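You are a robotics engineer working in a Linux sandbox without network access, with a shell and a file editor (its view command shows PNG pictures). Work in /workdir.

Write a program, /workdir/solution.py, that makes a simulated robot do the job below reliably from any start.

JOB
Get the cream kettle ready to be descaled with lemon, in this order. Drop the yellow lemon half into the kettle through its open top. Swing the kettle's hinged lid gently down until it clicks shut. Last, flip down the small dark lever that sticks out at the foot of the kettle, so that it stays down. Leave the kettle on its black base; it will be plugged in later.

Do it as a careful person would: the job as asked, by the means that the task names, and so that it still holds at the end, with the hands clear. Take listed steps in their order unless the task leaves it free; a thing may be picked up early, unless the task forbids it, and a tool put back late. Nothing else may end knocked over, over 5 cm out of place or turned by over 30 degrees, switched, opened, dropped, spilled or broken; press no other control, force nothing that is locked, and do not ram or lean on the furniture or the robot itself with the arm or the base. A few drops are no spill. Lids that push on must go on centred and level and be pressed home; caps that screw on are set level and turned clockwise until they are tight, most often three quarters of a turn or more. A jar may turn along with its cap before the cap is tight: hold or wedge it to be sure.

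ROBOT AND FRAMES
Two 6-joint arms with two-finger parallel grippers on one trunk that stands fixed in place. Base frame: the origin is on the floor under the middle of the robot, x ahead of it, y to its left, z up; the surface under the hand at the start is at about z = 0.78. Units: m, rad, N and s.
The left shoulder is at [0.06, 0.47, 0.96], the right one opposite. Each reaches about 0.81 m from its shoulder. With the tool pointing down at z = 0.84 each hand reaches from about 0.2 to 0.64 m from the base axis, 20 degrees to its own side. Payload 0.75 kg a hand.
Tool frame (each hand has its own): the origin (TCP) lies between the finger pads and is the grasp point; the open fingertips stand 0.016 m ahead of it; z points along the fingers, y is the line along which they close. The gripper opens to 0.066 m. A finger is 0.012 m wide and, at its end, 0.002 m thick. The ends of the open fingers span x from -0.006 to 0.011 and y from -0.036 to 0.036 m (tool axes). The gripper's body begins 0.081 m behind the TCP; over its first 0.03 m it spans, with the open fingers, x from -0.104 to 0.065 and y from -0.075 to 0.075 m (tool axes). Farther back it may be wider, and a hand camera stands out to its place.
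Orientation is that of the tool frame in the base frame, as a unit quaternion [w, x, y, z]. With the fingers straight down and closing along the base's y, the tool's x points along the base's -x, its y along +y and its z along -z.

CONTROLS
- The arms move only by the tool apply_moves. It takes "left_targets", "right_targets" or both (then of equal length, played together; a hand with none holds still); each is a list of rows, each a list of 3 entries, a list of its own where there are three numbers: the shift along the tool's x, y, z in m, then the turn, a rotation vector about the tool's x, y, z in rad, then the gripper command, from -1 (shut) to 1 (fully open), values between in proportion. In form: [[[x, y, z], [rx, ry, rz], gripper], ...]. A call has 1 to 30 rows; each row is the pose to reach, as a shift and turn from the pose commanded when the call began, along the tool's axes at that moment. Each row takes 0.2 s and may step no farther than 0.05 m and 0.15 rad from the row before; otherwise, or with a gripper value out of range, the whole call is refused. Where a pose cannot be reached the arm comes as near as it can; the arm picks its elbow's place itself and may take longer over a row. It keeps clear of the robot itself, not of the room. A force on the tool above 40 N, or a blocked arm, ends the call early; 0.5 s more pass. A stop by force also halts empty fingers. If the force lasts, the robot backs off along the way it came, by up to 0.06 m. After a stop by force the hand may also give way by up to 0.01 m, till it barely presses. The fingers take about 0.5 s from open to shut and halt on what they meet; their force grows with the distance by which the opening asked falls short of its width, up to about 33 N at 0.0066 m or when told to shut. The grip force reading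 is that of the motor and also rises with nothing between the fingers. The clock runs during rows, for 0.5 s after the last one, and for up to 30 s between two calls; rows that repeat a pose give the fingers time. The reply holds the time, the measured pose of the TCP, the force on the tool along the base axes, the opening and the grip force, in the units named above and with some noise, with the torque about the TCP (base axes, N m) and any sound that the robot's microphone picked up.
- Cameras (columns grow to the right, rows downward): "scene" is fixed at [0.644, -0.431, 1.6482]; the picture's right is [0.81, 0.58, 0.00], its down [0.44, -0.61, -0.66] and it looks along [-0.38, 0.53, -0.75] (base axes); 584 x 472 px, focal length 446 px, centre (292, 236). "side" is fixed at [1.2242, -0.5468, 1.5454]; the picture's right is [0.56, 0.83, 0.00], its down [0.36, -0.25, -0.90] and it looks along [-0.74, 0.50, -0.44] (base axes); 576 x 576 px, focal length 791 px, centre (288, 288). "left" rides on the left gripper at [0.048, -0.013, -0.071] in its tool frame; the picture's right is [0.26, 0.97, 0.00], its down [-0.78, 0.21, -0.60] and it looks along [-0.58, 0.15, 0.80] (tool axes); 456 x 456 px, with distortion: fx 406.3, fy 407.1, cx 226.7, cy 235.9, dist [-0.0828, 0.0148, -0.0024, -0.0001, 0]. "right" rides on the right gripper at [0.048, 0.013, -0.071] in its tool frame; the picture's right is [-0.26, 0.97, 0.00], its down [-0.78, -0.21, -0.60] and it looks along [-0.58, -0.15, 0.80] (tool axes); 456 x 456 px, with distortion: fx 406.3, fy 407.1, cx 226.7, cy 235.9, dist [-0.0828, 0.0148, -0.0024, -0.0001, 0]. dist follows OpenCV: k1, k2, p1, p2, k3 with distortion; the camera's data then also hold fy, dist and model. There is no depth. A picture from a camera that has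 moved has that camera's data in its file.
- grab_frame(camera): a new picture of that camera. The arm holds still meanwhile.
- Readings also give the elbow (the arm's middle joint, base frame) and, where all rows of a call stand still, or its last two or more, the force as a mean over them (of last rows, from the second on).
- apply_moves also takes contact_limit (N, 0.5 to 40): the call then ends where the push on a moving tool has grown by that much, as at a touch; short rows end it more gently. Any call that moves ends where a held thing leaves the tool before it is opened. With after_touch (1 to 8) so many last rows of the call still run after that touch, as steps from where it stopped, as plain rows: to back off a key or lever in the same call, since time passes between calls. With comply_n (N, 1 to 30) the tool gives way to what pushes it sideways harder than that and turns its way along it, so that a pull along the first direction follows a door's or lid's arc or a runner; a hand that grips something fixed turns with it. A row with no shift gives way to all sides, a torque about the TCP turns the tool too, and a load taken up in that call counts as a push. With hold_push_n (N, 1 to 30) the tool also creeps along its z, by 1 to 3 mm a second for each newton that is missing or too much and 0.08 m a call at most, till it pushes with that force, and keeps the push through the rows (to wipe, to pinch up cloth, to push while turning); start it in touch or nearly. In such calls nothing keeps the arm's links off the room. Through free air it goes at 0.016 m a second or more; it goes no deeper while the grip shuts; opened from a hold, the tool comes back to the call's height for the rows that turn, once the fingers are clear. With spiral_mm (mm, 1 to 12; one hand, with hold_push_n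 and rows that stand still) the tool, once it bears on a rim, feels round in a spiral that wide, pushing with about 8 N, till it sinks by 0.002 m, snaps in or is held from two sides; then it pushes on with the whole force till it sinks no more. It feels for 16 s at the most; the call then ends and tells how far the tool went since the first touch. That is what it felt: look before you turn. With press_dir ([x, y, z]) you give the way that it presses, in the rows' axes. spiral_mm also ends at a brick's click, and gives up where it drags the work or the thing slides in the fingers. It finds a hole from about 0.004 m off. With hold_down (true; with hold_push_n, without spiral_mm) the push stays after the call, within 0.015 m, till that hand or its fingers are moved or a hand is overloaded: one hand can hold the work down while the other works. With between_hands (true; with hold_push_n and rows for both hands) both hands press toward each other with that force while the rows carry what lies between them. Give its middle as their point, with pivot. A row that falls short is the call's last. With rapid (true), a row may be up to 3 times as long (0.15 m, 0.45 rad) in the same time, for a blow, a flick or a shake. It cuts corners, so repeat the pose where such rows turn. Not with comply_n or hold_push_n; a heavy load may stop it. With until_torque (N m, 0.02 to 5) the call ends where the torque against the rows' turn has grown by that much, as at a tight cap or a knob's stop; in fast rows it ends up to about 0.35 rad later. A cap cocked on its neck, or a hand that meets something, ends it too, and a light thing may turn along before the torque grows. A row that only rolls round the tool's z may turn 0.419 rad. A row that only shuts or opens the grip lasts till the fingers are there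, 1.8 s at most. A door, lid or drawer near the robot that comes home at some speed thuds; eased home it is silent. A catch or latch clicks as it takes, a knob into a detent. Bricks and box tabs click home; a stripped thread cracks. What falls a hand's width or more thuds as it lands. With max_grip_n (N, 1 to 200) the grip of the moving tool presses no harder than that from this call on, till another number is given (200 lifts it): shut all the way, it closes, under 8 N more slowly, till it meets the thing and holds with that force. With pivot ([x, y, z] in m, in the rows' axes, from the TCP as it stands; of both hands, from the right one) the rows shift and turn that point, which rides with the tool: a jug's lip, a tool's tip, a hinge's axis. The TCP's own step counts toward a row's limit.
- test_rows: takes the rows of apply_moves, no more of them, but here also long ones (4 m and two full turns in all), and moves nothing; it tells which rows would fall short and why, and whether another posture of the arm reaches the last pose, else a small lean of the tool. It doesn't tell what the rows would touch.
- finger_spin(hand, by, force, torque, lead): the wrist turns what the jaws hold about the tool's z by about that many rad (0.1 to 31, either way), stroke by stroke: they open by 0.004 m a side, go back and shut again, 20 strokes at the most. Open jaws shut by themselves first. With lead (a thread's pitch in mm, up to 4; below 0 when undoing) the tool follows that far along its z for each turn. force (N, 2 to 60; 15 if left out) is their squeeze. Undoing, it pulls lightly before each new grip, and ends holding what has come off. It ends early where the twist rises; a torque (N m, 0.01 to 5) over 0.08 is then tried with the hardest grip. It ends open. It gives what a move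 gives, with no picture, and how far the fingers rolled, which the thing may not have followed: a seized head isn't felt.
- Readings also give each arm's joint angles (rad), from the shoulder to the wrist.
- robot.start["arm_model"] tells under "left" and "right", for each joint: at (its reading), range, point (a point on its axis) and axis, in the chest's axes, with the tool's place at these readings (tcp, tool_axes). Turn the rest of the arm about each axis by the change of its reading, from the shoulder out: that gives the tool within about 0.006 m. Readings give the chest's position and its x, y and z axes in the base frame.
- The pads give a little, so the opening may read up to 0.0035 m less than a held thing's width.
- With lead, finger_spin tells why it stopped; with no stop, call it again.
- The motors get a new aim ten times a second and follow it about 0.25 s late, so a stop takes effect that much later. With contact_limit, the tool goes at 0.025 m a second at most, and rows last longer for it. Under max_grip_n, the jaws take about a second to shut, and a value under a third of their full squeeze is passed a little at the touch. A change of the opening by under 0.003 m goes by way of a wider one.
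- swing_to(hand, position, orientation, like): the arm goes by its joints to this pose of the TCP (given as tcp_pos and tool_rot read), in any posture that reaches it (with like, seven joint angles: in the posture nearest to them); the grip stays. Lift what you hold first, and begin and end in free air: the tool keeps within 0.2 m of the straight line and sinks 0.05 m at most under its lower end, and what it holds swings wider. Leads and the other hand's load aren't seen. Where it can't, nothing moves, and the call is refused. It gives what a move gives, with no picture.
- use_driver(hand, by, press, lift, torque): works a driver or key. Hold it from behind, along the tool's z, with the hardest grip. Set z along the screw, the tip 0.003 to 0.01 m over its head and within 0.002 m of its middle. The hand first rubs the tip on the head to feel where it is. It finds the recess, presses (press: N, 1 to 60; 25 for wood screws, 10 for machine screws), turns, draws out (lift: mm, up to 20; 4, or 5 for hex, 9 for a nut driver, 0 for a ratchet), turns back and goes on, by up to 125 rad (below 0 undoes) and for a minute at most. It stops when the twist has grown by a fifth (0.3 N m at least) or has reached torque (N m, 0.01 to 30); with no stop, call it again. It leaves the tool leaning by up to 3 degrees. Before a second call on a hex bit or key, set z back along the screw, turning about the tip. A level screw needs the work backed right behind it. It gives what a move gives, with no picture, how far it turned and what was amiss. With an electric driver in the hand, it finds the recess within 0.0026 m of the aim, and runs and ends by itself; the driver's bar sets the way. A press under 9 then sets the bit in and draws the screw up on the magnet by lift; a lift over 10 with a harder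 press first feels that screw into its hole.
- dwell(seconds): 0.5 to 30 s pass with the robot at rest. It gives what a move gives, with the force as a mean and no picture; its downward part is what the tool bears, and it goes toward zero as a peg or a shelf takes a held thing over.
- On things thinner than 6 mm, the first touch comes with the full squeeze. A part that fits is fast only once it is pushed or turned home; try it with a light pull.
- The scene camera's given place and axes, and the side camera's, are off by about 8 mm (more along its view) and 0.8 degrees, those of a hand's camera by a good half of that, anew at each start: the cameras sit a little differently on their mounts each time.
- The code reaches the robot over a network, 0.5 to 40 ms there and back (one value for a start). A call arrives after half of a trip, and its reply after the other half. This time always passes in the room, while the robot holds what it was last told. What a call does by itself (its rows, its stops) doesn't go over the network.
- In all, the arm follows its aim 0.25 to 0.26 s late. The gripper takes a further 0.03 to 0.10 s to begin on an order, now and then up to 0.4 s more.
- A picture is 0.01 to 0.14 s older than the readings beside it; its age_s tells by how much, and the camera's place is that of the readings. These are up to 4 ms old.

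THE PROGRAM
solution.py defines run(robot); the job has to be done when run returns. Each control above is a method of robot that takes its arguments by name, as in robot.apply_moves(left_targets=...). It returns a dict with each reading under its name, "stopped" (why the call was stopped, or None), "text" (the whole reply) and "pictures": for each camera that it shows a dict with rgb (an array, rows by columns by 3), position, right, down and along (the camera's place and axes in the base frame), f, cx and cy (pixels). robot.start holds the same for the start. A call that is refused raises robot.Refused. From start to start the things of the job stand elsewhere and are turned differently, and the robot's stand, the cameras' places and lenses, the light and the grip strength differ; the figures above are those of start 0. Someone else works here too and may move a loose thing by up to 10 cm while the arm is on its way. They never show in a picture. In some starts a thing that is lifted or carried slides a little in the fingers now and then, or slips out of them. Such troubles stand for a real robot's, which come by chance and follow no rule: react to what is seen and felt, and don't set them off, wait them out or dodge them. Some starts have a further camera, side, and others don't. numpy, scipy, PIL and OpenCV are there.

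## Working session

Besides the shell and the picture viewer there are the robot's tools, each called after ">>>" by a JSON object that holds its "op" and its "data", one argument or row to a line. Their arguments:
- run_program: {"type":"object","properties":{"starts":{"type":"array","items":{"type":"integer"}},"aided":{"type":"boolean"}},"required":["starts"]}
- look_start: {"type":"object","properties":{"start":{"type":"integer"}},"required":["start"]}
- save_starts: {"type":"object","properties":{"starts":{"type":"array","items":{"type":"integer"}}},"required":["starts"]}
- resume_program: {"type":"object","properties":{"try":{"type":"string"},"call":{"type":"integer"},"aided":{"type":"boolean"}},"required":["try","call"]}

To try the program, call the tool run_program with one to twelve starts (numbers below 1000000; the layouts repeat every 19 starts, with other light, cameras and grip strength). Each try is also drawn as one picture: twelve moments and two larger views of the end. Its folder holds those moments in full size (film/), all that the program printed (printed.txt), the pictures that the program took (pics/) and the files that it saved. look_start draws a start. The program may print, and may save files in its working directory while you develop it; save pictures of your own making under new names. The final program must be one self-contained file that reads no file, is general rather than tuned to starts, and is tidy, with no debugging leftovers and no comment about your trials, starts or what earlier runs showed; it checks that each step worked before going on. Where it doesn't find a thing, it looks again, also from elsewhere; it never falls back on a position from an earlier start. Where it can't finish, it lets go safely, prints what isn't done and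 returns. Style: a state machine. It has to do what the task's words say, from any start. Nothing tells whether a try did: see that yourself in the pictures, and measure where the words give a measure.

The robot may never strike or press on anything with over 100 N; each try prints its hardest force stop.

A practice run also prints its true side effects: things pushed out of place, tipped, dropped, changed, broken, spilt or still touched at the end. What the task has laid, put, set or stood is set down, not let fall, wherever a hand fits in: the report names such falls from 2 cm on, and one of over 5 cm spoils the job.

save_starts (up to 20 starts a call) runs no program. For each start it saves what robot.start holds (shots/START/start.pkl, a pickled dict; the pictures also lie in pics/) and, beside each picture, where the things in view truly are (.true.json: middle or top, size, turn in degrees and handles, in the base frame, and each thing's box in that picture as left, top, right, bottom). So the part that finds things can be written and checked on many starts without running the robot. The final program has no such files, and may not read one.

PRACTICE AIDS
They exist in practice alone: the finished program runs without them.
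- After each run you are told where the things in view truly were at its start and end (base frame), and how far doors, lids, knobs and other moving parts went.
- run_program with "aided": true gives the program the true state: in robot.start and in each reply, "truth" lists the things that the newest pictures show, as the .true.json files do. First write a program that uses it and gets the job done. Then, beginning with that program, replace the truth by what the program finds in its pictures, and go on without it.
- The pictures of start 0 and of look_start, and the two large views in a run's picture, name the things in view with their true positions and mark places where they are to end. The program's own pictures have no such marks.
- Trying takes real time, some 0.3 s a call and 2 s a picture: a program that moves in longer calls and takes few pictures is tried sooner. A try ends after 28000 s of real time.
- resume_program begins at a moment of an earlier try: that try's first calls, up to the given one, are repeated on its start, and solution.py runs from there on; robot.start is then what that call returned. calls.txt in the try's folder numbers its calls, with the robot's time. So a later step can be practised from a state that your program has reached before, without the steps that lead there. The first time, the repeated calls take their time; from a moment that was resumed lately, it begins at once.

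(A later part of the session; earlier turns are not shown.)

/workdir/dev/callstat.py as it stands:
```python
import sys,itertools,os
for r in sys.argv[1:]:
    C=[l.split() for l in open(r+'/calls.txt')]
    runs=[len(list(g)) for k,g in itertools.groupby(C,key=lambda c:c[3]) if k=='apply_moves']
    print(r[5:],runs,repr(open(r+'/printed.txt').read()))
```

>>> {"op": "run_program", "data": {
  "starts": [422,423,424,425,426,427,428,429,430,431,432,433]
}}

```text
start 422: the program ran to its end; ended at 159 s after 98 calls; force stops 0; side effects: none; picture: runs/029_start422/film.png
truly, at the start (base frame, m): lemon half middle [0.501, 0.202, 0.797], turned -87.0 degrees; kettle middle [0.52, -0.082, 0.894], turned -90.0 degrees; kettle lid middle [0.521, -0.103, 1.052], turned to 81.8 degrees (shut 0.0, open 82.0); kettle switch middle [0.423, -0.106, 0.818], turned to 0.0 degrees (shut 0.0, open 14.0); kettle base cord middle [0.501, -0.251, 0.789]
truly, at the end (base frame, m): lemon half middle [0.536, -0.081, 0.827], turned -97.0 degrees; kettle middle [0.519, -0.08, 0.894], turned -91.0 degrees; kettle lid middle [0.52, -0.052, 0.995], turned to -0.0 degrees (shut 0.0, open 82.0); kettle switch middle [0.423, -0.101, 0.809], turned to 14.0 degrees (shut 0.0, open 14.0); kettle base plug middle [0.488, -0.38, 0.801], turned -90.0 degrees; kettle base cord middle [0.501, -0.251, 0.789]
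truly, parts that move: kettle lid turns from 0 (shut) to 82 (open) degrees: 81.8 at the start, -0 to 82 on the way, -0 at the end; kettle switch turns from 0 (shut) to 14 (open) degrees: 0 at the start, 0 to 14 on the way, 14 at the end; right table drawer slides from 0 (shut) to 320 (open) mm: 0 at the start, 0 to 0 on the way, 0 at the end

start 423: the program ran to its end; ended at 170 s after 103 calls; force stops 0; side effects: none; picture: runs/029_start423/film.png
truly, at the start (base frame, m): lemon half middle [0.494, 0.145, 0.797], turned -164.0 degrees; kettle middle [0.52, -0.032, 0.894], turned -90.0 degrees; kettle lid middle [0.521, -0.053, 1.052], turned to 81.8 degrees (shut 0.0, open 82.0); kettle switch middle [0.423, -0.056, 0.818], turned to 0.0 degrees (shut 0.0, open 14.0)
truly, at the end (base frame, m): lemon half middle [0.528, -0.006, 0.827], turned -173.0 degrees; kettle middle [0.519, -0.03, 0.894], turned -91.0 degrees; kettle lid middle [0.52, -0.002, 0.995], turned to -0.0 degrees (shut 0.0, open 82.0); kettle switch middle [0.423, -0.052, 0.809], turned to 14.0 degrees (shut 0.0, open 14.0); kettle base plug middle [0.488, -0.33, 0.801], turned -90.0 degrees
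truly, parts that move: kettle lid turns from 0 (shut) to 82 (open) degrees: 81.8 at the start, -0 to 82 on the way, -0 at the end; kettle switch turns from 0 (shut) to 14 (open) degrees: 0 at the start, 0 to 14 on the way, 14 at the end; right table drawer slides from 0 (shut) to 320 (open) mm: 0 at the start, 0 to 0 on the way, 0 at the end

start 424: the program ran to its end; ended at 169 s after 102 calls; force stops 0; side effects: none; picture: runs/029_start424/film.png
truly, at the start (base frame, m): lemon half middle [0.397, 0.236, 0.797], turned -108.0 degrees; kettle middle [0.42, -0.081, 0.894], turned -90.0 degrees; kettle lid middle [0.421, -0.103, 1.052], turned to 81.8 degrees (shut 0.0, open 82.0); kettle switch middle [0.323, -0.106, 0.818], turned to 0.0 degrees (shut 0.0, open 14.0); kettle base cord middle [0.401, -0.251, 0.789]; kettle base plug middle [0.388, -0.38, 0.801], turned -90.0 degrees; kettle base middle [0.42, -0.05, 0.791], turned -90.0 degrees
truly, at the end (base frame, m): lemon half middle [0.423, -0.054, 0.827], turned -123.0 degrees; kettle middle [0.419, -0.082, 0.894], turned -91.0 degrees; kettle lid middle [0.42, -0.054, 0.995], turned to -0.0 degrees (shut 0.0, open 82.0); kettle switch middle [0.323, -0.104, 0.809], turned to 14.0 degrees (shut 0.0, open 14.0); kettle base plug middle [0.388, -0.38, 0.801], turned -90.0 degrees; kettle base cord middle [0.401, -0.251, 0.788]
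truly, parts that move: kettle lid turns from 0 (shut) to 82 (open) degrees: 81.8 at the start, -0 to 82 on the way, -0 at the end; kettle switch turns from 0 (shut) to 14 (open) degrees: 0 at the start, 0 to 14 on the way, 14 at the end

start 425: the program ran to its end; ended at 196 s after 117 calls; force stops 0; side effects: none; picture: runs/029_start425/film.png
truly, at the start (base frame, m): lemon half middle [0.526, 0.193, 0.797], turned -11.0 degrees; kettle middle [0.52, -0.081, 0.894], turned -90.0 degrees; kettle lid middle [0.521, -0.103, 1.052], turned to 81.8 degrees (shut 0.0, open 82.0); kettle switch middle [0.423, -0.106, 0.818], turned to 0.0 degrees (shut 0.0, open 14.0); ribbed glass middle [0.45, 0.82, 1.388], turned -90.0 degrees; kettle base cord middle [0.501, -0.251, 0.789]
truly, at the end (base frame, m): lemon half middle [0.542, -0.092, 0.827], turned -19.0 degrees; kettle middle [0.519, -0.082, 0.894], turned -91.0 degrees; kettle lid middle [0.52, -0.054, 0.995], turned to -0.0 degrees (shut 0.0, open 82.0); kettle switch middle [0.423, -0.103, 0.809], turned to 14.0 degrees (shut 0.0, open 14.0); kettle base plug middle [0.488, -0.38, 0.801], turned -90.0 degrees
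truly, parts that move: kettle lid turns from 0 (shut) to 82 (open) degrees: 81.8 at the start, -0 to 82 on the way, -0 at the end; kettle switch turns from 0 (shut) to 14 (open) degrees: 0 at the start, 0 to 14 on the way, 14 at the end; left table drawer slides from 0 (shut) to 320 (open) mm: 0 at the start, 0 to 0 on the way, 0 at the end; right table drawer slides from 0 (shut) to 320 (open) mm: 0 at the start, 0 to 0 on the way, 0 at the end

start 426: the program ran to its end; ended at 161 s after 97 calls; force stops 0; side effects: none; picture: runs/029_start426/film.png
truly, at the start (base frame, m): lemon half middle [0.437, 0.156, 0.797], turned 130.0 degrees; kettle middle [0.52, -0.131, 0.894], turned -90.0 degrees; kettle lid middle [0.521, -0.153, 1.052], turned to 81.8 degrees (shut 0.0, open 82.0); kettle switch middle [0.423, -0.156, 0.818], turned to 0.0 degrees (shut 0.0, open 14.0)
truly, at the end (base frame, m): lemon half middle [0.55, -0.131, 0.827], turned 140.0 degrees; kettle middle [0.517, -0.13, 0.894], turned -91.0 degrees; kettle lid middle [0.518, -0.102, 0.995], turned to -0.0 degrees (shut 0.0, open 82.0); kettle switch middle [0.421, -0.151, 0.809], turned to 14.0 degrees (shut 0.0, open 14.0); kettle base plug middle [0.488, -0.43, 0.801], turned -90.0 degrees; kettle base cord middle [0.501, -0.301, 0.789]
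truly, parts that move: kettle lid turns from 0 (shut) to 82 (open) degrees: 81.8 at the start, -0 to 81.9 on the way, -0 at the end; kettle switch turns from 0 (shut) to 14 (open) degrees: 0 at the start, 0 to 14 on the way, 14 at the end; left table drawer slides from 0 (shut) to 320 (open) mm: 0 at the start, 0 to 0 on the way, 0 at the end; right table drawer slides from 0 (shut) to 320 (open) mm: 0 at the start, 0 to 0 on the way, 0 at the end

start 427: the program ran to its end; ended at 156 s after 98 calls; force stops 0; side effects: none; picture: runs/029_start427/film.png
truly, at the start (base frame, m): lemon half middle [0.451, 0.089, 0.797], turned 53.0 degrees; kettle middle [0.47, -0.082, 0.894], turned -90.0 degrees; kettle lid middle [0.471, -0.103, 1.052], turned to 81.8 degrees (shut 0.0, open 82.0); kettle switch middle [0.373, -0.106, 0.818], turned to 0.0 degrees (shut 0.0, open 14.0); kettle base cord middle [0.451, -0.251, 0.789]; kettle base plug middle [0.438, -0.38, 0.801], turned -90.0 degrees
truly, at the end (base frame, m): lemon half middle [0.485, -0.073, 0.827], turned 43.0 degrees; kettle middle [0.467, -0.077, 0.894], turned -90.0 degrees; kettle lid middle [0.468, -0.049, 0.995], turned to -0.0 degrees (shut 0.0, open 82.0); kettle switch middle [0.371, -0.1, 0.809], turned to 14.0 degrees (shut 0.0, open 14.0); kettle base plug middle [0.438, -0.38, 0.801], turned -90.0 degrees; kettle base cord middle [0.451, -0.251, 0.789]
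truly, parts that move: kettle lid turns from 0 (shut) to 82 (open) degrees: 81.8 at the start, -0 to 81.8 on the way, -0 at the end; kettle switch turns from 0 (shut) to 14 (open) degrees: 0 at the start, 0 to 14 on the way, 14 at the end; right table drawer slides from 0 (shut) to 320 (open) mm: 0 at the start, 0 to 0 on the way, 0 at the end; left table drawer slides from 0 (shut) to 320 (open) mm: 0 at the start, 0 to 0 on the way, 0 at the end

start 428: the program ran to its end; ended at 157 s after 95 calls; force stops 0; side effects: none; picture: runs/029_start428/film.png
truly, at the start (base frame, m): lemon half middle [0.469, 0.21, 0.797], turned -79.0 degrees; kettle middle [0.52, -0.031, 0.894], turned -90.0 degrees; kettle lid middle [0.521, -0.053, 1.052], turned to 81.8 degrees (shut 0.0, open 82.0); kettle switch middle [0.423, -0.056, 0.818], turned to 0.0 degrees (shut 0.0, open 14.0); kettle base plug middle [0.488, -0.33, 0.801], turned -90.0 degrees
truly, at the end (base frame, m): lemon half middle [0.54, -0.028, 0.827], turned -112.0 degrees; kettle middle [0.52, -0.031, 0.894], turned -90.0 degrees; kettle lid middle [0.521, -0.003, 0.995], turned to -0.0 degrees (shut 0.0, open 82.0); kettle switch middle [0.425, -0.055, 0.809], turned to 14.0 degrees (shut 0.0, open 14.0); kettle base plug middle [0.488, -0.33, 0.801], turned -90.0 degrees
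truly, parts that move: kettle lid turns from 0 (shut) to 82 (open) degrees: 81.8 at the start, -0 to 81.9 on the way, -0 at the end; kettle switch turns from 0 (shut) to 14 (open) degrees: 0 at the start, 0 to 14 on the way, 14 at the end; left table drawer slides from 0 (shut) to 320 (open) mm: 0 at the start, 0 to 0 on the way, 0 at the end; right table drawer slides from 0 (shut) to 320 (open) mm: 0 at the start, 0 to 0 on the way, 0 at the end

start 429: the program ran to its end; ended at 171 s after 101 calls; force stops 0; side effects: none; picture: runs/029_start429/film.png
truly, at the start (base frame, m): lemon half middle [0.407, 0.1, 0.797], turned 135.0 degrees; kettle middle [0.47, -0.081, 0.894], turned -90.0 degrees; kettle lid middle [0.471, -0.103, 1.052], turned to 81.8 degrees (shut 0.0, open 82.0); kettle switch middle [0.373, -0.106, 0.818], turned to 0.0 degrees (shut 0.0, open 14.0); kettle base cord middle [0.451, -0.251, 0.789]; kettle base plug middle [0.438, -0.38, 0.801], turned -90.0 degrees; kettle base middle [0.47, -0.05, 0.791], turned -90.0 degrees
truly, at the end (base frame, m): lemon half middle [0.489, -0.08, 0.827], turned 139.0 degrees; kettle middle [0.469, -0.08, 0.894], turned -91.0 degrees; kettle lid middle [0.47, -0.052, 0.995], turned to -0.0 degrees (shut 0.0, open 82.0); kettle switch middle [0.373, -0.101, 0.809], turned to 14.0 degrees (shut 0.0, open 14.0); kettle base plug middle [0.438, -0.38, 0.801], turned -90.0 degrees; kettle base cord middle [0.451, -0.251, 0.789]
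truly, parts that move: kettle lid turns from 0 (shut) to 82 (open) degrees: 81.8 at the start, -0 to 82 on the way, -0 at the end; kettle switch turns from 0 (shut) to 14 (open) degrees: 0 at the start, 0 to 14 on the way, 14 at the end; right table drawer slides from 0 (shut) to 320 (open) mm: 0 at the start, 0 to 0 on the way, 0 at the end

start 430: the program ran to its end; ended at 162 s after 96 calls; force stops 0; side effects: none; picture: runs/029_start430/film.png
truly, at the start (base frame, m): lemon half middle [0.388, 0.199, 0.797], turned -44.0 degrees; kettle middle [0.47, -0.032, 0.894], turned -90.0 degrees; kettle lid middle [0.471, -0.053, 1.052], turned to 81.8 degrees (shut 0.0, open 82.0); kettle switch middle [0.373, -0.056, 0.818], turned to 0.0 degrees (shut 0.0, open 14.0); kettle base cord middle [0.451, -0.201, 0.789]
truly, at the end (base frame, m): lemon half middle [0.485, -0.02, 0.827], turned -45.0 degrees; kettle middle [0.469, -0.03, 0.894], turned -91.0 degrees; kettle lid middle [0.47, -0.002, 0.995], turned to -0.0 degrees (shut 0.0, open 82.0); kettle switch middle [0.374, -0.052, 0.809], turned to 14.0 degrees (shut 0.0, open 14.0); kettle base plug middle [0.438, -0.33, 0.801], turned -90.0 degrees; kettle base cord middle [0.451, -0.201, 0.788]
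truly, parts that move: kettle lid turns from 0 (shut) to 82 (open) degrees: 81.8 at the start, -0 to 81.8 on the way, -0 at the end; kettle switch turns from 0 (shut) to 14 (open) degrees: 0 at the start, 0 to 14 on the way, 14 at the end; right table drawer slides from 0 (shut) to 320 (open) mm: 0 at the start, 0 to 0 on the way, 0 at the end

start 431: the program ran to its end; ended at 156 s after 96 calls; force stops 0; side effects: none; picture: runs/029_start431/film.png
truly, at the start (base frame, m): lemon half middle [0.455, 0.203, 0.797], turned 124.0 degrees; kettle middle [0.47, -0.081, 0.894], turned -90.0 degrees; kettle lid middle [0.471, -0.103, 1.052], turned to 81.8 degrees (shut 0.0, open 82.0); kettle switch middle [0.373, -0.106, 0.818], turned to 0.0 degrees (shut 0.0, open 14.0); kettle base cord middle [0.451, -0.251, 0.789]; kettle base plug middle [0.438, -0.38, 0.801], turned -90.0 degrees
truly, at the end (base frame, m): lemon half middle [0.477, -0.064, 0.827], turned 112.0 degrees; kettle middle [0.468, -0.079, 0.894], turned -92.0 degrees; kettle lid middle [0.469, -0.051, 0.995], turned to -0.0 degrees (shut 0.0, open 82.0); kettle switch middle [0.372, -0.099, 0.809], turned to 14.0 degrees (shut 0.0, open 14.0); kettle base plug middle [0.438, -0.38, 0.801], turned -90.0 degrees; kettle base cord middle [0.451, -0.251, 0.788]
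truly, parts that move: kettle lid turns from 0 (shut) to 82 (open) degrees: 81.8 at the start, -0 to 81.8 on the way, -0 at the end; kettle switch turns from 0 (shut) to 14 (open) degrees: 0 at the start, 0 to 14 on the way, 14 at the end

start 432: the program ran to its end; ended at 158 s after 100 calls; force stops 0; side effects: none; picture: runs/029_start432/film.png
truly, at the start (base frame, m): lemon half middle [0.397, 0.173, 0.797], turned -149.0 degrees; kettle middle [0.47, -0.081, 0.894], turned -90.0 degrees; kettle lid middle [0.471, -0.103, 1.052], turned to 81.8 degrees (shut 0.0, open 82.0); kettle switch middle [0.373, -0.106, 0.818], turned to 0.0 degrees (shut 0.0, open 14.0); ribbed glass middle [0.4, 0.82, 1.388], turned -90.0 degrees; kettle base cord middle [0.451, -0.251, 0.789]; kettle base plug middle [0.438, -0.38, 0.801], turned -90.0 degrees; ribbed glass middle [0.5, 0.82, 1.388], turned -90.0 degrees; kettle base middle [0.47, -0.05, 0.791], turned -90.0 degrees
truly, at the end (base frame, m): lemon half middle [0.494, -0.081, 0.827], turned -143.0 degrees; kettle middle [0.467, -0.079, 0.894], turned -92.0 degrees; kettle lid middle [0.469, -0.051, 0.995], turned to -0.0 degrees (shut 0.0, open 82.0); kettle switch middle [0.371, -0.098, 0.809], turned to 14.0 degrees (shut 0.0, open 14.0); kettle base plug middle [0.438, -0.38, 0.801], turned -90.0 degrees; kettle base cord middle [0.451, -0.251, 0.789]; ribbed glass middle [0.4, 0.82, 1.388], turned -90.0 degrees
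truly, parts that move: kettle lid turns from 0 (shut) to 82 (open) degrees: 81.8 at the start, -0 to 82 on the way, -0 at the end; kettle switch turns from 0 (shut) to 14 (open) degrees: 0 at the start, 0 to 14 on the way, 14 at the end; left table drawer slides from 0 (shut) to 320 (open) mm: 0 at the start, 0 to 0 on the way, 0 at the end; right table drawer slides from 0 (shut) to 320 (open) mm: 0 at the start, 0 to 0 on the way, 0 at the end

start 433: the program ran to its end; ended at 171 s after 107 calls; force stops 0; side effects: none; picture: runs/029_start433/film.png
truly, at the start (base frame, m): lemon half middle [0.357, 0.13, 0.797], turned -33.0 degrees; kettle middle [0.42, -0.131, 0.894], turned -90.0 degrees; kettle lid middle [0.421, -0.153, 1.052], turned to 81.8 degrees (shut 0.0, open 82.0); kettle switch middle [0.323, -0.156, 0.818], turned to 0.0 degrees (shut 0.0, open 14.0); ribbed glass middle [0.45, 0.77, 1.388], turned -90.0 degrees; kettle base cord middle [0.401, -0.301, 0.789]; kettle base middle [0.42, -0.1, 0.791], turned -90.0 degrees; kettle base plug middle [0.388, -0.43, 0.801], turned -90.0 degrees; honey jar middle [0.57, 0.77, 1.378], turned 0.0 degrees
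truly, at the end (base frame, m): lemon half middle [0.418, -0.094, 0.827], turned -28.0 degrees; kettle middle [0.416, -0.128, 0.894], turned -92.0 degrees; kettle lid middle [0.417, -0.1, 0.995], turned to -0.0 degrees (shut 0.0, open 82.0); kettle switch middle [0.319, -0.148, 0.809], turned to 14.0 degrees (shut 0.0, open 14.0); kettle base plug middle [0.388, -0.43, 0.801], turned -90.0 degrees; kettle base cord middle [0.401, -0.301, 0.788]; ribbed glass middle [0.45, 0.77, 1.388], turned -90.0 degrees
truly, parts that move: kettle lid turns from 0 (shut) to 82 (open) degrees: 81.8 at the start, -0 to 81.9 on the way, -0 at the end; kettle switch turns from 0 (shut) to 14 (open) degrees: 0 at the start, 0 to 14 on the way, 14 at the end
```

```bash
cd /workdir && python dev/callstat.py runs/029_*; for d in runs/029_*; do echo "== $d"; cat $d/printed.txt; done
```

```text
029_start422 [2, 1, 1, 1, 1, 1, 1, 11, 2, 2, 1, 1, 1, 1, 1, 1, 3, 27, 1, 1, 11, 1] ''
029_start423 [2, 1, 1, 1, 1, 1, 1, 11, 2, 2, 1, 1, 1, 1, 1, 1, 1, 1, 4, 27, 1, 1, 11, 1] ''
029_start424 [2, 1, 1, 1, 1, 1, 1, 11, 2, 2, 1, 1, 1, 1, 1, 1, 1, 1, 3, 27, 1, 1, 11, 1] ''
029_start425 [2, 1, 1, 1, 1, 1, 1, 11, 2, 2, 1, 1, 1, 1, 1, 1, 1, 1, 3, 8, 1, 3, 27, 1, 1, 11, 1] ''
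029_start426 [2, 1, 1, 1, 1, 1, 1, 11, 2, 2, 1, 1, 1, 1, 1, 1, 3, 26, 1, 1, 11, 1] ''
029_start427 [2, 1, 1, 1, 1, 1, 1, 11, 2, 2, 1, 1, 1, 1, 1, 1, 3, 27, 1, 1, 11, 1] ''
029_start428 [2, 1, 1, 1, 1, 1, 1, 11, 2, 2, 1, 1, 1, 1, 1, 1, 3, 26, 1, 1, 9, 1] ''
029_start429 [2, 1, 1, 1, 1, 1, 1, 11, 2, 2, 1, 1, 1, 1, 1, 1, 1, 1, 3, 27, 1, 1, 10, 1] ''
029_start430 [2, 1, 1, 1, 1, 1, 1, 11, 2, 2, 1, 1, 1, 1, 1, 1, 3, 26, 1, 1, 10, 1] ''
029_start431 [2, 1, 1, 1, 1, 1, 1, 11, 2, 2, 1, 1, 1, 1, 1, 1, 3, 27, 1, 1, 9, 1] ''
029_start432 [2, 1, 1, 1, 1, 1, 1, 11, 2, 2, 1, 1, 1, 1, 1, 1, 4, 27, 1, 1, 12, 1] ''
029_start433 [2, 1, 1, 1, 1, 1, 1, 2, 1, 1, 11, 2, 2, 1, 1, 1, 1, 1, 1, 5, 27, 1, 1, 11, 1] ''
== runs/029_start422
== runs/029_start423
== runs/029_start424
== runs/029_start425
== runs/029_start426
== runs/029_start427
== runs/029_start428
== runs/029_start429
== runs/029_start430
== runs/029_start431
== runs/029_start432
== runs/029_start433
```

View /workdir/runs/029_start425/film.png

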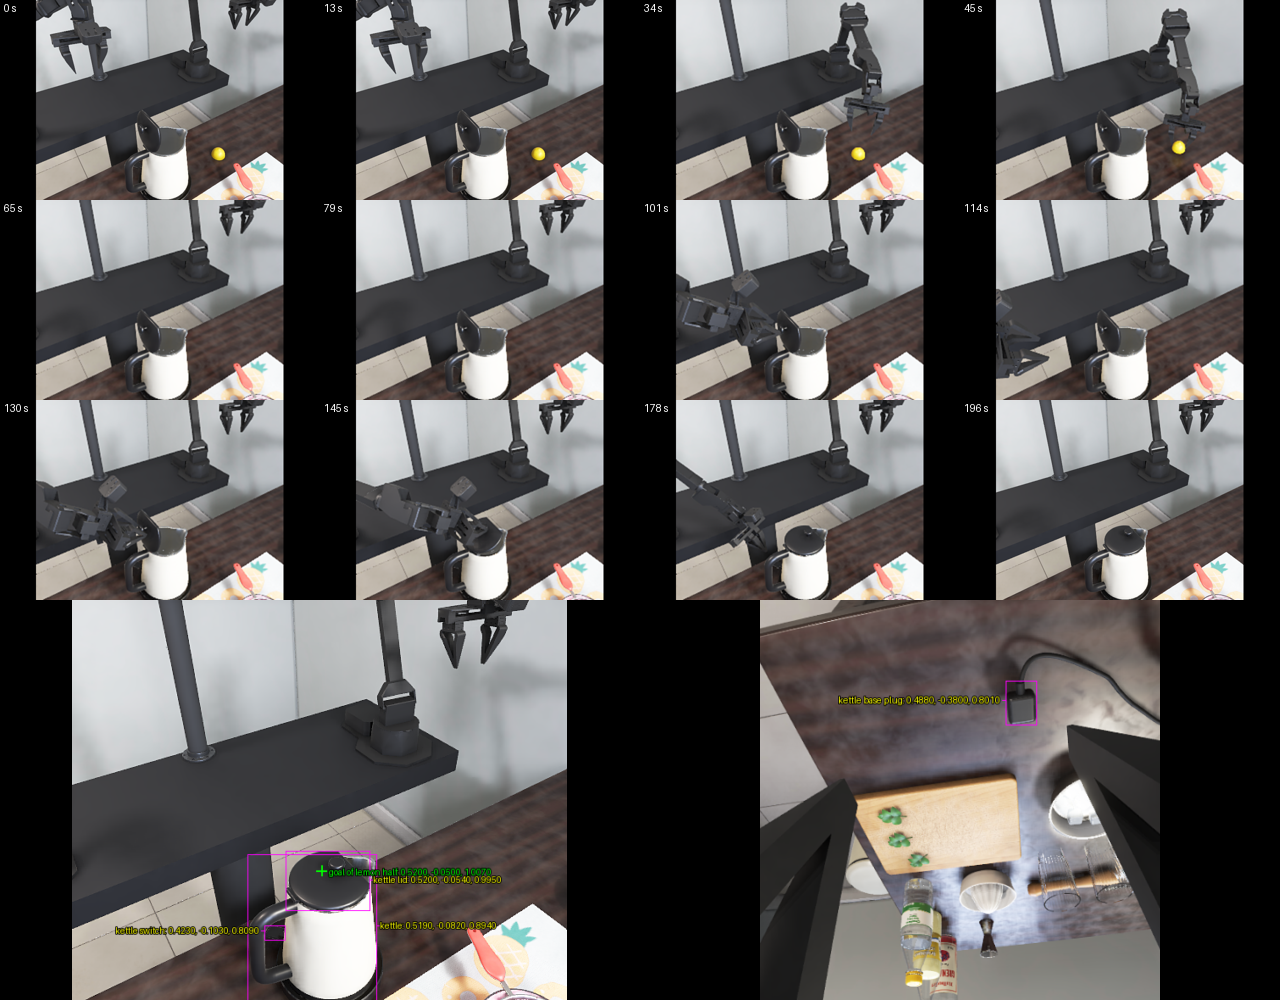

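```bash
cd /workdir && cut -c1-170 runs/029_start433/calls.txt | sed -n 1,50p; ls runs/029_start433 runs/029_start433/pics
```

```text
1 0.2 s grab_frame
2 0.2 s grab_frame
3 13.6 s grab_frame
4 13.7 s grab_frame
5 16.3 s apply_moves
6 18.1 s apply_moves
7 18.1 s grab_frame
8 19.6 s apply_moves
9 19.6 s grab_frame
10 21.1 s apply_moves
11 21.2 s grab_frame
12 22.5 s apply_moves
13 22.5 s grab_frame
14 28.9 s apply_moves
15 28.9 s grab_frame
16 34.2 s apply_moves
17 34.2 s grab_frame
18 36.0 s apply_moves
19 36.0 s grab_frame
20 37.8 s apply_moves
21 40.5 s apply_moves
22 40.5 s grab_frame
23 45.5 s apply_moves
24 45.5 s grab_frame
25 47.3 s apply_moves
26 47.3 s grab_frame
27 48.5 s apply_moves
28 49.6 s apply_moves
29 50.9 s apply_moves
30 52.2 s apply_moves
31 53.1 s apply_moves
32 54.8 s apply_moves
33 56.1 s apply_moves
34 59.9 s apply_moves
35 60.8 s apply_moves
36 63.1 s apply_moves
37 64.0 s apply_moves
38 64.0 s grab_frame
39 65.4 s apply_moves
40 66.5 s apply_moves
41 66.5 s grab_frame
42 74.7 s apply_moves
43 76.0 s apply_moves
44 76.0 s grab_frame
45 77.5 s apply_moves
46 77.6 s grab_frame
47 79.1 s apply_moves
48 79.1 s grab_frame
49 80.4 s apply_moves
50 80.4 s grab_frame
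runs/029_start433:
calls.txt
film
film.png
pics
printed.txt
solution.py

runs/029_start433/pics:
000_left.json
000_left.png
000_right.json
000_right.png
000_scene.json
000_scene.png
000_side.json
000_side.png
001_scene.json
001_scene.png
002_side.json
002_side.png
003_scene.json
003_scene.png
004_side.json
004_side.png
007_left.json
007_left.png
010_left.json
010_left.png
012_left.json
012_left.png
014_left.json
014_left.png
017_left.json
017_left.png
020_left.json
020_left.png
022_left.json
022_left.png
026_left.json
026_left.png
028_left.json
028_left.png
031_left.json
031_left.png
045_left.json
045_left.png
049_left.json
049_left.png
053_right.json
053_right.png
055_right.json
055_right.png
057_right.json
057_right.png
060_right.json
060_right.png
062_right.json
062_right.png
065_right.json
065_right.png
068_right.json
068_right.png
075_right.json
075_right.png
108_right.json
108_right.png
111_right.json
111_right.png
113_right.json
113_right.png
127_right.json
127_right.png
```

>>> {"op": "run_program", "data": {
  "starts": [414,434,435,436,437,438,439,440]
}}

```text
start 414: the program ran to its end; ended at 162 s after 100 calls; force stops 0; side effects: none; picture: runs/030_start414/film.png
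truly, at the start (base frame, m): lemon half middle [0.357, 0.13, 0.797], turned -33.0 degrees; kettle middle [0.42, -0.131, 0.894], turned -90.0 degrees; kettle lid middle [0.421, -0.153, 1.052], turned to 81.8 degrees (shut 0.0, open 82.0); kettle switch middle [0.323, -0.156, 0.818], turned to 0.0 degrees (shut 0.0, open 14.0); ribbed glass middle [0.45, 0.77, 1.388], turned -90.0 degrees; kettle base cord middle [0.401, -0.301, 0.789]; kettle base middle [0.42, -0.1, 0.791], turned -90.0 degrees; kettle base plug middle [0.388, -0.43, 0.801], turned -90.0 degrees; honey jar middle [0.57, 0.77, 1.378], turned 0.0 degrees
truly, at the end (base frame, m): lemon half middle [0.439, -0.144, 0.827], turned -28.0 degrees; kettle middle [0.418, -0.13, 0.894], turned -91.0 degrees; kettle lid middle [0.42, -0.102, 0.995], turned to -0.0 degrees (shut 0.0, open 82.0); kettle switch middle [0.322, -0.151, 0.809], turned to 14.0 degrees (shut 0.0, open 14.0); kettle base plug middle [0.388, -0.43, 0.801], turned -90.0 degrees; kettle base cord middle [0.401, -0.301, 0.789]; ribbed glass middle [0.45, 0.77, 1.388], turned -90.0 degrees; ice cube middle [0.566, -0.352, 0.792], turned 147.0 degrees; ice cube middle [0.553, -0.317, 0.792], turned 148.0 degrees
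truly, parts that move: kettle lid turns from 0 (shut) to 82 (open) degrees: 81.8 at the start, -0 to 82 on the way, -0 at the end; kettle switch turns from 0 (shut) to 14 (open) degrees: 0 at the start, 0 to 14 on the way, 14 at the end

start 434: the program ran to its end; ended at 172 s after 102 calls; force stops 0; side effects: none; picture: runs/030_start434/film.png
truly, at the start (base frame, m): lemon half middle [0.454, 0.151, 0.797], turned -174.0 degrees; kettle middle [0.42, -0.081, 0.894], turned -90.0 degrees; kettle lid middle [0.421, -0.103, 1.052], turned to 81.8 degrees (shut 0.0, open 82.0); kettle switch middle [0.323, -0.106, 0.818], turned to 0.0 degrees (shut 0.0, open 14.0); kettle base middle [0.42, -0.05, 0.791], turned -90.0 degrees; kettle base cord middle [0.401, -0.251, 0.789]
truly, at the end (base frame, m): lemon half middle [0.423, -0.054, 0.827], turned 168.0 degrees; kettle middle [0.418, -0.082, 0.894], turned -95.0 degrees; kettle lid middle [0.421, -0.054, 0.995], turned to -0.0 degrees (shut 0.0, open 82.0); kettle switch middle [0.321, -0.098, 0.809], turned to 14.0 degrees (shut 0.0, open 14.0); kettle base plug middle [0.388, -0.38, 0.801], turned -90.0 degrees; kettle base cord middle [0.401, -0.251, 0.789]
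truly, parts that move: kettle lid turns from 0 (shut) to 82 (open) degrees: 81.8 at the start, -0 to 81.8 on the way, -0 at the end; kettle switch turns from 0 (shut) to 14 (open) degrees: 0 at the start, 0 to 14 on the way, 14 at the end; right table drawer slides from 0 (shut) to 320 (open) mm: 0 at the start, 0 to 0 on the way, 0 at the end

start 435: the program ran to its end; ended at 121 s after 100 calls; force stops 0; side effects: none; picture: runs/030_start435/film.png
truly, at the start (base frame, m): lemon half middle [0.355, 0.241, 0.797], turned -48.0 degrees; kettle middle [0.42, -0.081, 0.894], turned -90.0 degrees; kettle lid middle [0.421, -0.103, 1.052], turned to 81.8 degrees (shut 0.0, open 82.0); kettle switch middle [0.323, -0.106, 0.818], turned to 0.0 degrees (shut 0.0, open 14.0); kettle base cord middle [0.401, -0.251, 0.789]; kettle base plug middle [0.388, -0.38, 0.801], turned -90.0 degrees; kettle base middle [0.42, -0.05, 0.791], turned -90.0 degrees
truly, at the end (base frame, m): kettle middle [0.42, -0.081, 0.894], turned -90.0 degrees; kettle lid middle [0.421, -0.103, 1.052], turned to 81.8 degrees (shut 0.0, open 82.0); kettle switch middle [0.323, -0.106, 0.818], turned to 0.0 degrees (shut 0.0, open 14.0); kettle base plug middle [0.388, -0.38, 0.801], turned -90.0 degrees; kettle base cord middle [0.401, -0.251, 0.789]; black grape middle [0.56, 0.491, 0.791], turned 67.0 degrees; black grape middle [0.565, 0.464, 0.79], turned -174.0 degrees
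truly, parts that move: kettle lid turns from 0 (shut) to 82 (open) degrees: 81.8 at the start, 81.8 to 81.8 on the way, 81.8 at the end; kettle switch turns from 0 (shut) to 14 (open) degrees: 0 at the start, 0 to 0 on the way, 0 at the end
CARRY_LEMON: the left arm stopped: stopped in row 9 (left hand): the held thing left the tool; the commanded pose is now the measured one
The lemon is nowhere in sight.
Not done: the lemon is not in the kettle.
Not done: the lid is not shut.
Not done: the lever is not down.

start 436: the program ran to its end; ended at 174 s after 105 calls; force stops 0; side effects: none; picture: runs/030_start436/film.png
truly, at the start (base frame, m): lemon half middle [0.353, 0.095, 0.797], turned -163.0 degrees; kettle middle [0.42, -0.082, 0.894], turned -90.0 degrees; kettle lid middle [0.421, -0.103, 1.052], turned to 81.8 degrees (shut 0.0, open 82.0); kettle switch middle [0.323, -0.106, 0.818], turned to 0.0 degrees (shut 0.0, open 14.0); kettle base cord middle [0.401, -0.251, 0.789]; kettle base middle [0.42, -0.05, 0.791], turned -90.0 degrees
truly, at the end (base frame, m): lemon half middle [0.429, -0.067, 0.827], turned -168.0 degrees; kettle middle [0.418, -0.08, 0.894], turned -92.0 degrees; kettle lid middle [0.42, -0.052, 0.995], turned to -0.0 degrees (shut 0.0, open 82.0); kettle switch middle [0.322, -0.1, 0.809], turned to 14.0 degrees (shut 0.0, open 14.0); kettle base plug middle [0.388, -0.38, 0.801], turned -90.0 degrees; kettle base cord middle [0.401, -0.251, 0.789]; black grape middle [0.56, 0.491, 0.791], turned 67.0 degrees; black grape middle [0.565, 0.464, 0.79], turned -174.0 degrees; black grape middle [0.574, 0.44, 0.791], turned -83.0 degrees
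truly, parts that move: kettle lid turns from 0 (shut) to 82 (open) degrees: 81.8 at the start, -0 to 82 on the way, -0 at the end; kettle switch turns from 0 (shut) to 14 (open) degrees: 0 at the start, 0 to 14 on the way, 14 at the end; right table drawer slides from 0 (shut) to 320 (open) mm: 0 at the start, 0 to 0 on the way, 0 at the end

start 437: the program ran to its end; ended at 166 s after 101 calls; force stops 0; side effects: none; picture: runs/030_start437/film.png
truly, at the start (base frame, m): lemon half middle [0.487, 0.147, 0.797], turned 91.0 degrees; kettle middle [0.47, -0.131, 0.894], turned -90.0 degrees; kettle lid middle [0.471, -0.153, 1.052], turned to 81.8 degrees (shut 0.0, open 82.0); kettle switch middle [0.373, -0.156, 0.818], turned to 0.0 degrees (shut 0.0, open 14.0); kettle base cord middle [0.451, -0.301, 0.789]; kettle base middle [0.47, -0.1, 0.791], turned -90.0 degrees
truly, at the end (base frame, m): lemon half middle [0.485, -0.14, 0.827], turned 74.0 degrees; kettle middle [0.466, -0.128, 0.894], turned -91.0 degrees; kettle lid middle [0.467, -0.1, 0.995], turned to -0.0 degrees (shut 0.0, open 82.0); kettle switch middle [0.37, -0.15, 0.809], turned to 14.0 degrees (shut 0.0, open 14.0); kettle base plug middle [0.438, -0.43, 0.801], turned -90.0 degrees; kettle base cord middle [0.451, -0.301, 0.789]
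truly, parts that move: kettle lid turns from 0 (shut) to 82 (open) degrees: 81.8 at the start, -0 to 82 on the way, -0 at the end; kettle switch turns from 0 (shut) to 14 (open) degrees: 0 at the start, 0 to 14 on the way, 14 at the end; right table drawer slides from 0 (shut) to 320 (open) mm: 0 at the start, 0 to 0 on the way, 0 at the end

start 438: the program ran to its end; ended at 162 s after 98 calls; force stops 0; side effects: none; picture: runs/030_start438/film.png
truly, at the start (base frame, m): lemon half middle [0.459, 0.249, 0.797], turned -152.0 degrees; kettle middle [0.47, -0.082, 0.894], turned -90.0 degrees; kettle lid middle [0.471, -0.103, 1.052], turned to 81.8 degrees (shut 0.0, open 82.0); kettle switch middle [0.373, -0.106, 0.818], turned to 0.0 degrees (shut 0.0, open 14.0)
truly, at the end (base frame, m): lemon half middle [0.475, -0.09, 0.827], turned 147.0 degrees; kettle middle [0.469, -0.079, 0.894], turned -91.0 degrees; kettle lid middle [0.47, -0.051, 0.995], turned to -0.0 degrees (shut 0.0, open 82.0); kettle switch middle [0.372, -0.1, 0.809], turned to 14.0 degrees (shut 0.0, open 14.0); kettle base plug middle [0.438, -0.38, 0.801], turned -90.0 degrees; kettle base cord middle [0.451, -0.251, 0.788]
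truly, parts that move: kettle lid turns from 0 (shut) to 82 (open) degrees: 81.8 at the start, -0 to 82 on the way, -0 at the end; kettle switch turns from 0 (shut) to 14 (open) degrees: 0 at the start, 0 to 14 on the way, 14 at the end

start 439: the program ran to its end; ended at 168 s after 103 calls; force stops 0; side effects: none; picture: runs/030_start439/film.png
truly, at the start (base frame, m): lemon half middle [0.466, 0.121, 0.797], turned 78.0 degrees; kettle middle [0.52, -0.081, 0.894], turned -90.0 degrees; kettle lid middle [0.521, -0.103, 1.052], turned to 81.8 degrees (shut 0.0, open 82.0); kettle switch middle [0.423, -0.106, 0.818], turned to 0.0 degrees (shut 0.0, open 14.0); kettle base cord middle [0.501, -0.251, 0.789]
truly, at the end (base frame, m): lemon half middle [0.508, -0.067, 0.827], turned 79.0 degrees; kettle middle [0.513, -0.08, 0.894], turned -94.0 degrees; kettle lid middle [0.515, -0.052, 0.995], turned to -0.0 degrees (shut 0.0, open 82.0); kettle switch middle [0.416, -0.097, 0.809], turned to 14.0 degrees (shut 0.0, open 14.0); kettle base plug middle [0.488, -0.38, 0.801], turned -90.0 degrees
truly, parts that move: kettle lid turns from 0 (shut) to 82 (open) degrees: 81.8 at the start, -0 to 81.9 on the way, -0 at the end; kettle switch turns from 0 (shut) to 14 (open) degrees: 0 at the start, 0 to 14 on the way, 14 at the end; right table drawer slides from 0 (shut) to 320 (open) mm: 0 at the start, 0 to 0 on the way, 0 at the end

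start 440: the program ran to its end; ended at 162 s after 99 calls; force stops 0; side effects: none; picture: runs/030_start440/film.png
truly, at the start (base frame, m): lemon half middle [0.416, 0.099, 0.797], turned 156.0 degrees; kettle middle [0.47, -0.082, 0.894], turned -90.0 degrees; kettle lid middle [0.471, -0.103, 1.052], turned to 81.8 degrees (shut 0.0, open 82.0); kettle switch middle [0.373, -0.106, 0.818], turned to 0.0 degrees (shut 0.0, open 14.0); kettle base cord middle [0.451, -0.251, 0.789]; kettle base plug middle [0.438, -0.38, 0.801], turned -90.0 degrees
truly, at the end (base frame, m): lemon half middle [0.491, -0.091, 0.827], turned 121.0 degrees; kettle middle [0.469, -0.079, 0.894], turned -92.0 degrees; kettle lid middle [0.47, -0.051, 0.995], turned to -0.0 degrees (shut 0.0, open 82.0); kettle switch middle [0.373, -0.1, 0.809], turned to 14.0 degrees (shut 0.0, open 14.0); kettle base plug middle [0.438, -0.38, 0.801], turned -90.0 degrees; kettle base cord middle [0.451, -0.251, 0.789]
truly, parts that move: kettle lid turns from 0 (shut) to 82 (open) degrees: 81.8 at the start, -0 to 81.8 on the way, -0 at the end; kettle switch turns from 0 (shut) to 14 (open) degrees: 0 at the start, 0 to 14 on the way, 14 at the end; right table drawer slides from 0 (shut) to 320 (open) mm: 0 at the start, 0 to 0 on the way, 0 at the end
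```

View /workdir/runs/030_start435/film.png

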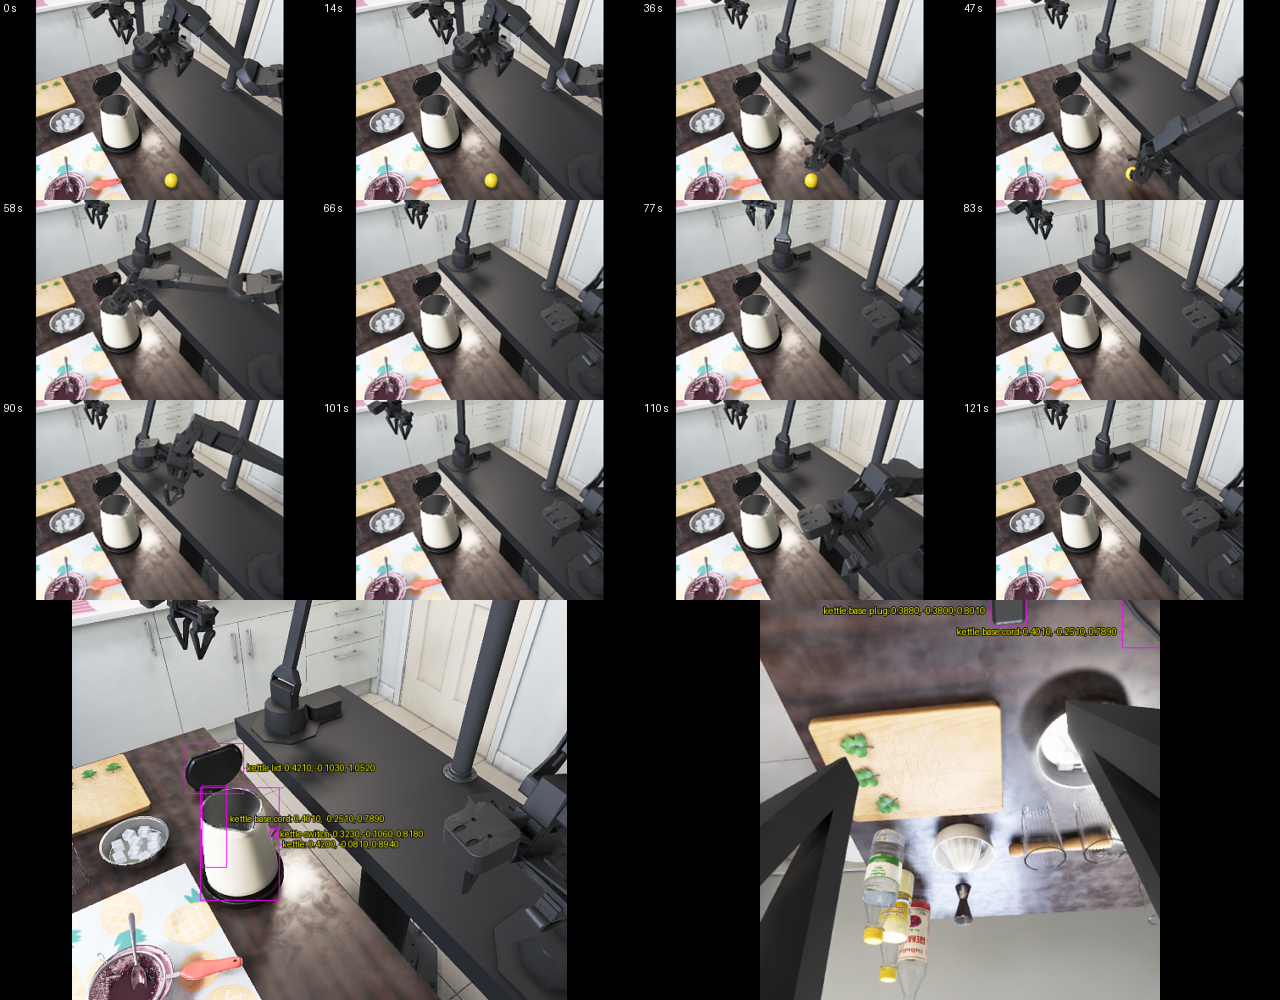

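```bash
cd /workdir && cut -c1-170 runs/030_start435/calls.txt | paste - - - - | column -t; ls runs/030_start435/pics | grep png | tr '\n' ' '; ls runs/030_start435/film; cat runs/030_start435/printed.txt; cp solution.py dev/solution_v28_final.py; cp -r src dev/src_v28
```

```text
000_left.png 000_right.png 000_scene.png 000_side.png 001_scene.png 002_side.png 003_scene.png 004_side.png 008_left.png 010_left.png 012_left.png 014_left.png 017_left.png 020_left.png 022_left.png 041_scene.png 042_side.png 045_scene.png 046_side.png 048_left.png 050_left.png 053_left.png 055_left.png 059_right.png 061_right.png 063_right.png 066_right.png 067_scene.png 068_side.png 070_scene.png 071_side.png 073_left.png 075_left.png 078_left.png 080_left.png 084_right.png 086_right.png 088_right.png 091_right.png 092_scene.png 093_side.png 095_scene.png 096_side.png 098_left.png 100_left.png 102_left.png 105_left.png 108_right.png 110_right.png 113_right.png 115_right.png 00_0s.png
01_14s.png
02_36s.png
03_47s.png
04_58s.png
05_66s.png
06_77s.png
07_83s.png
08_90s.png
09_101s.png
10_110s.png
11_121s.png
CARRY_LEMON: the left arm stopped: stopped in row 9 (left hand): the held thing left the tool; the commanded pose is now the measured one
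The lemon is nowhere in sight.
Not done: the lemon is not in the kettle.
Not done: the lid is not shut.
Not done: the lever is not down.bash: column: command not found
```

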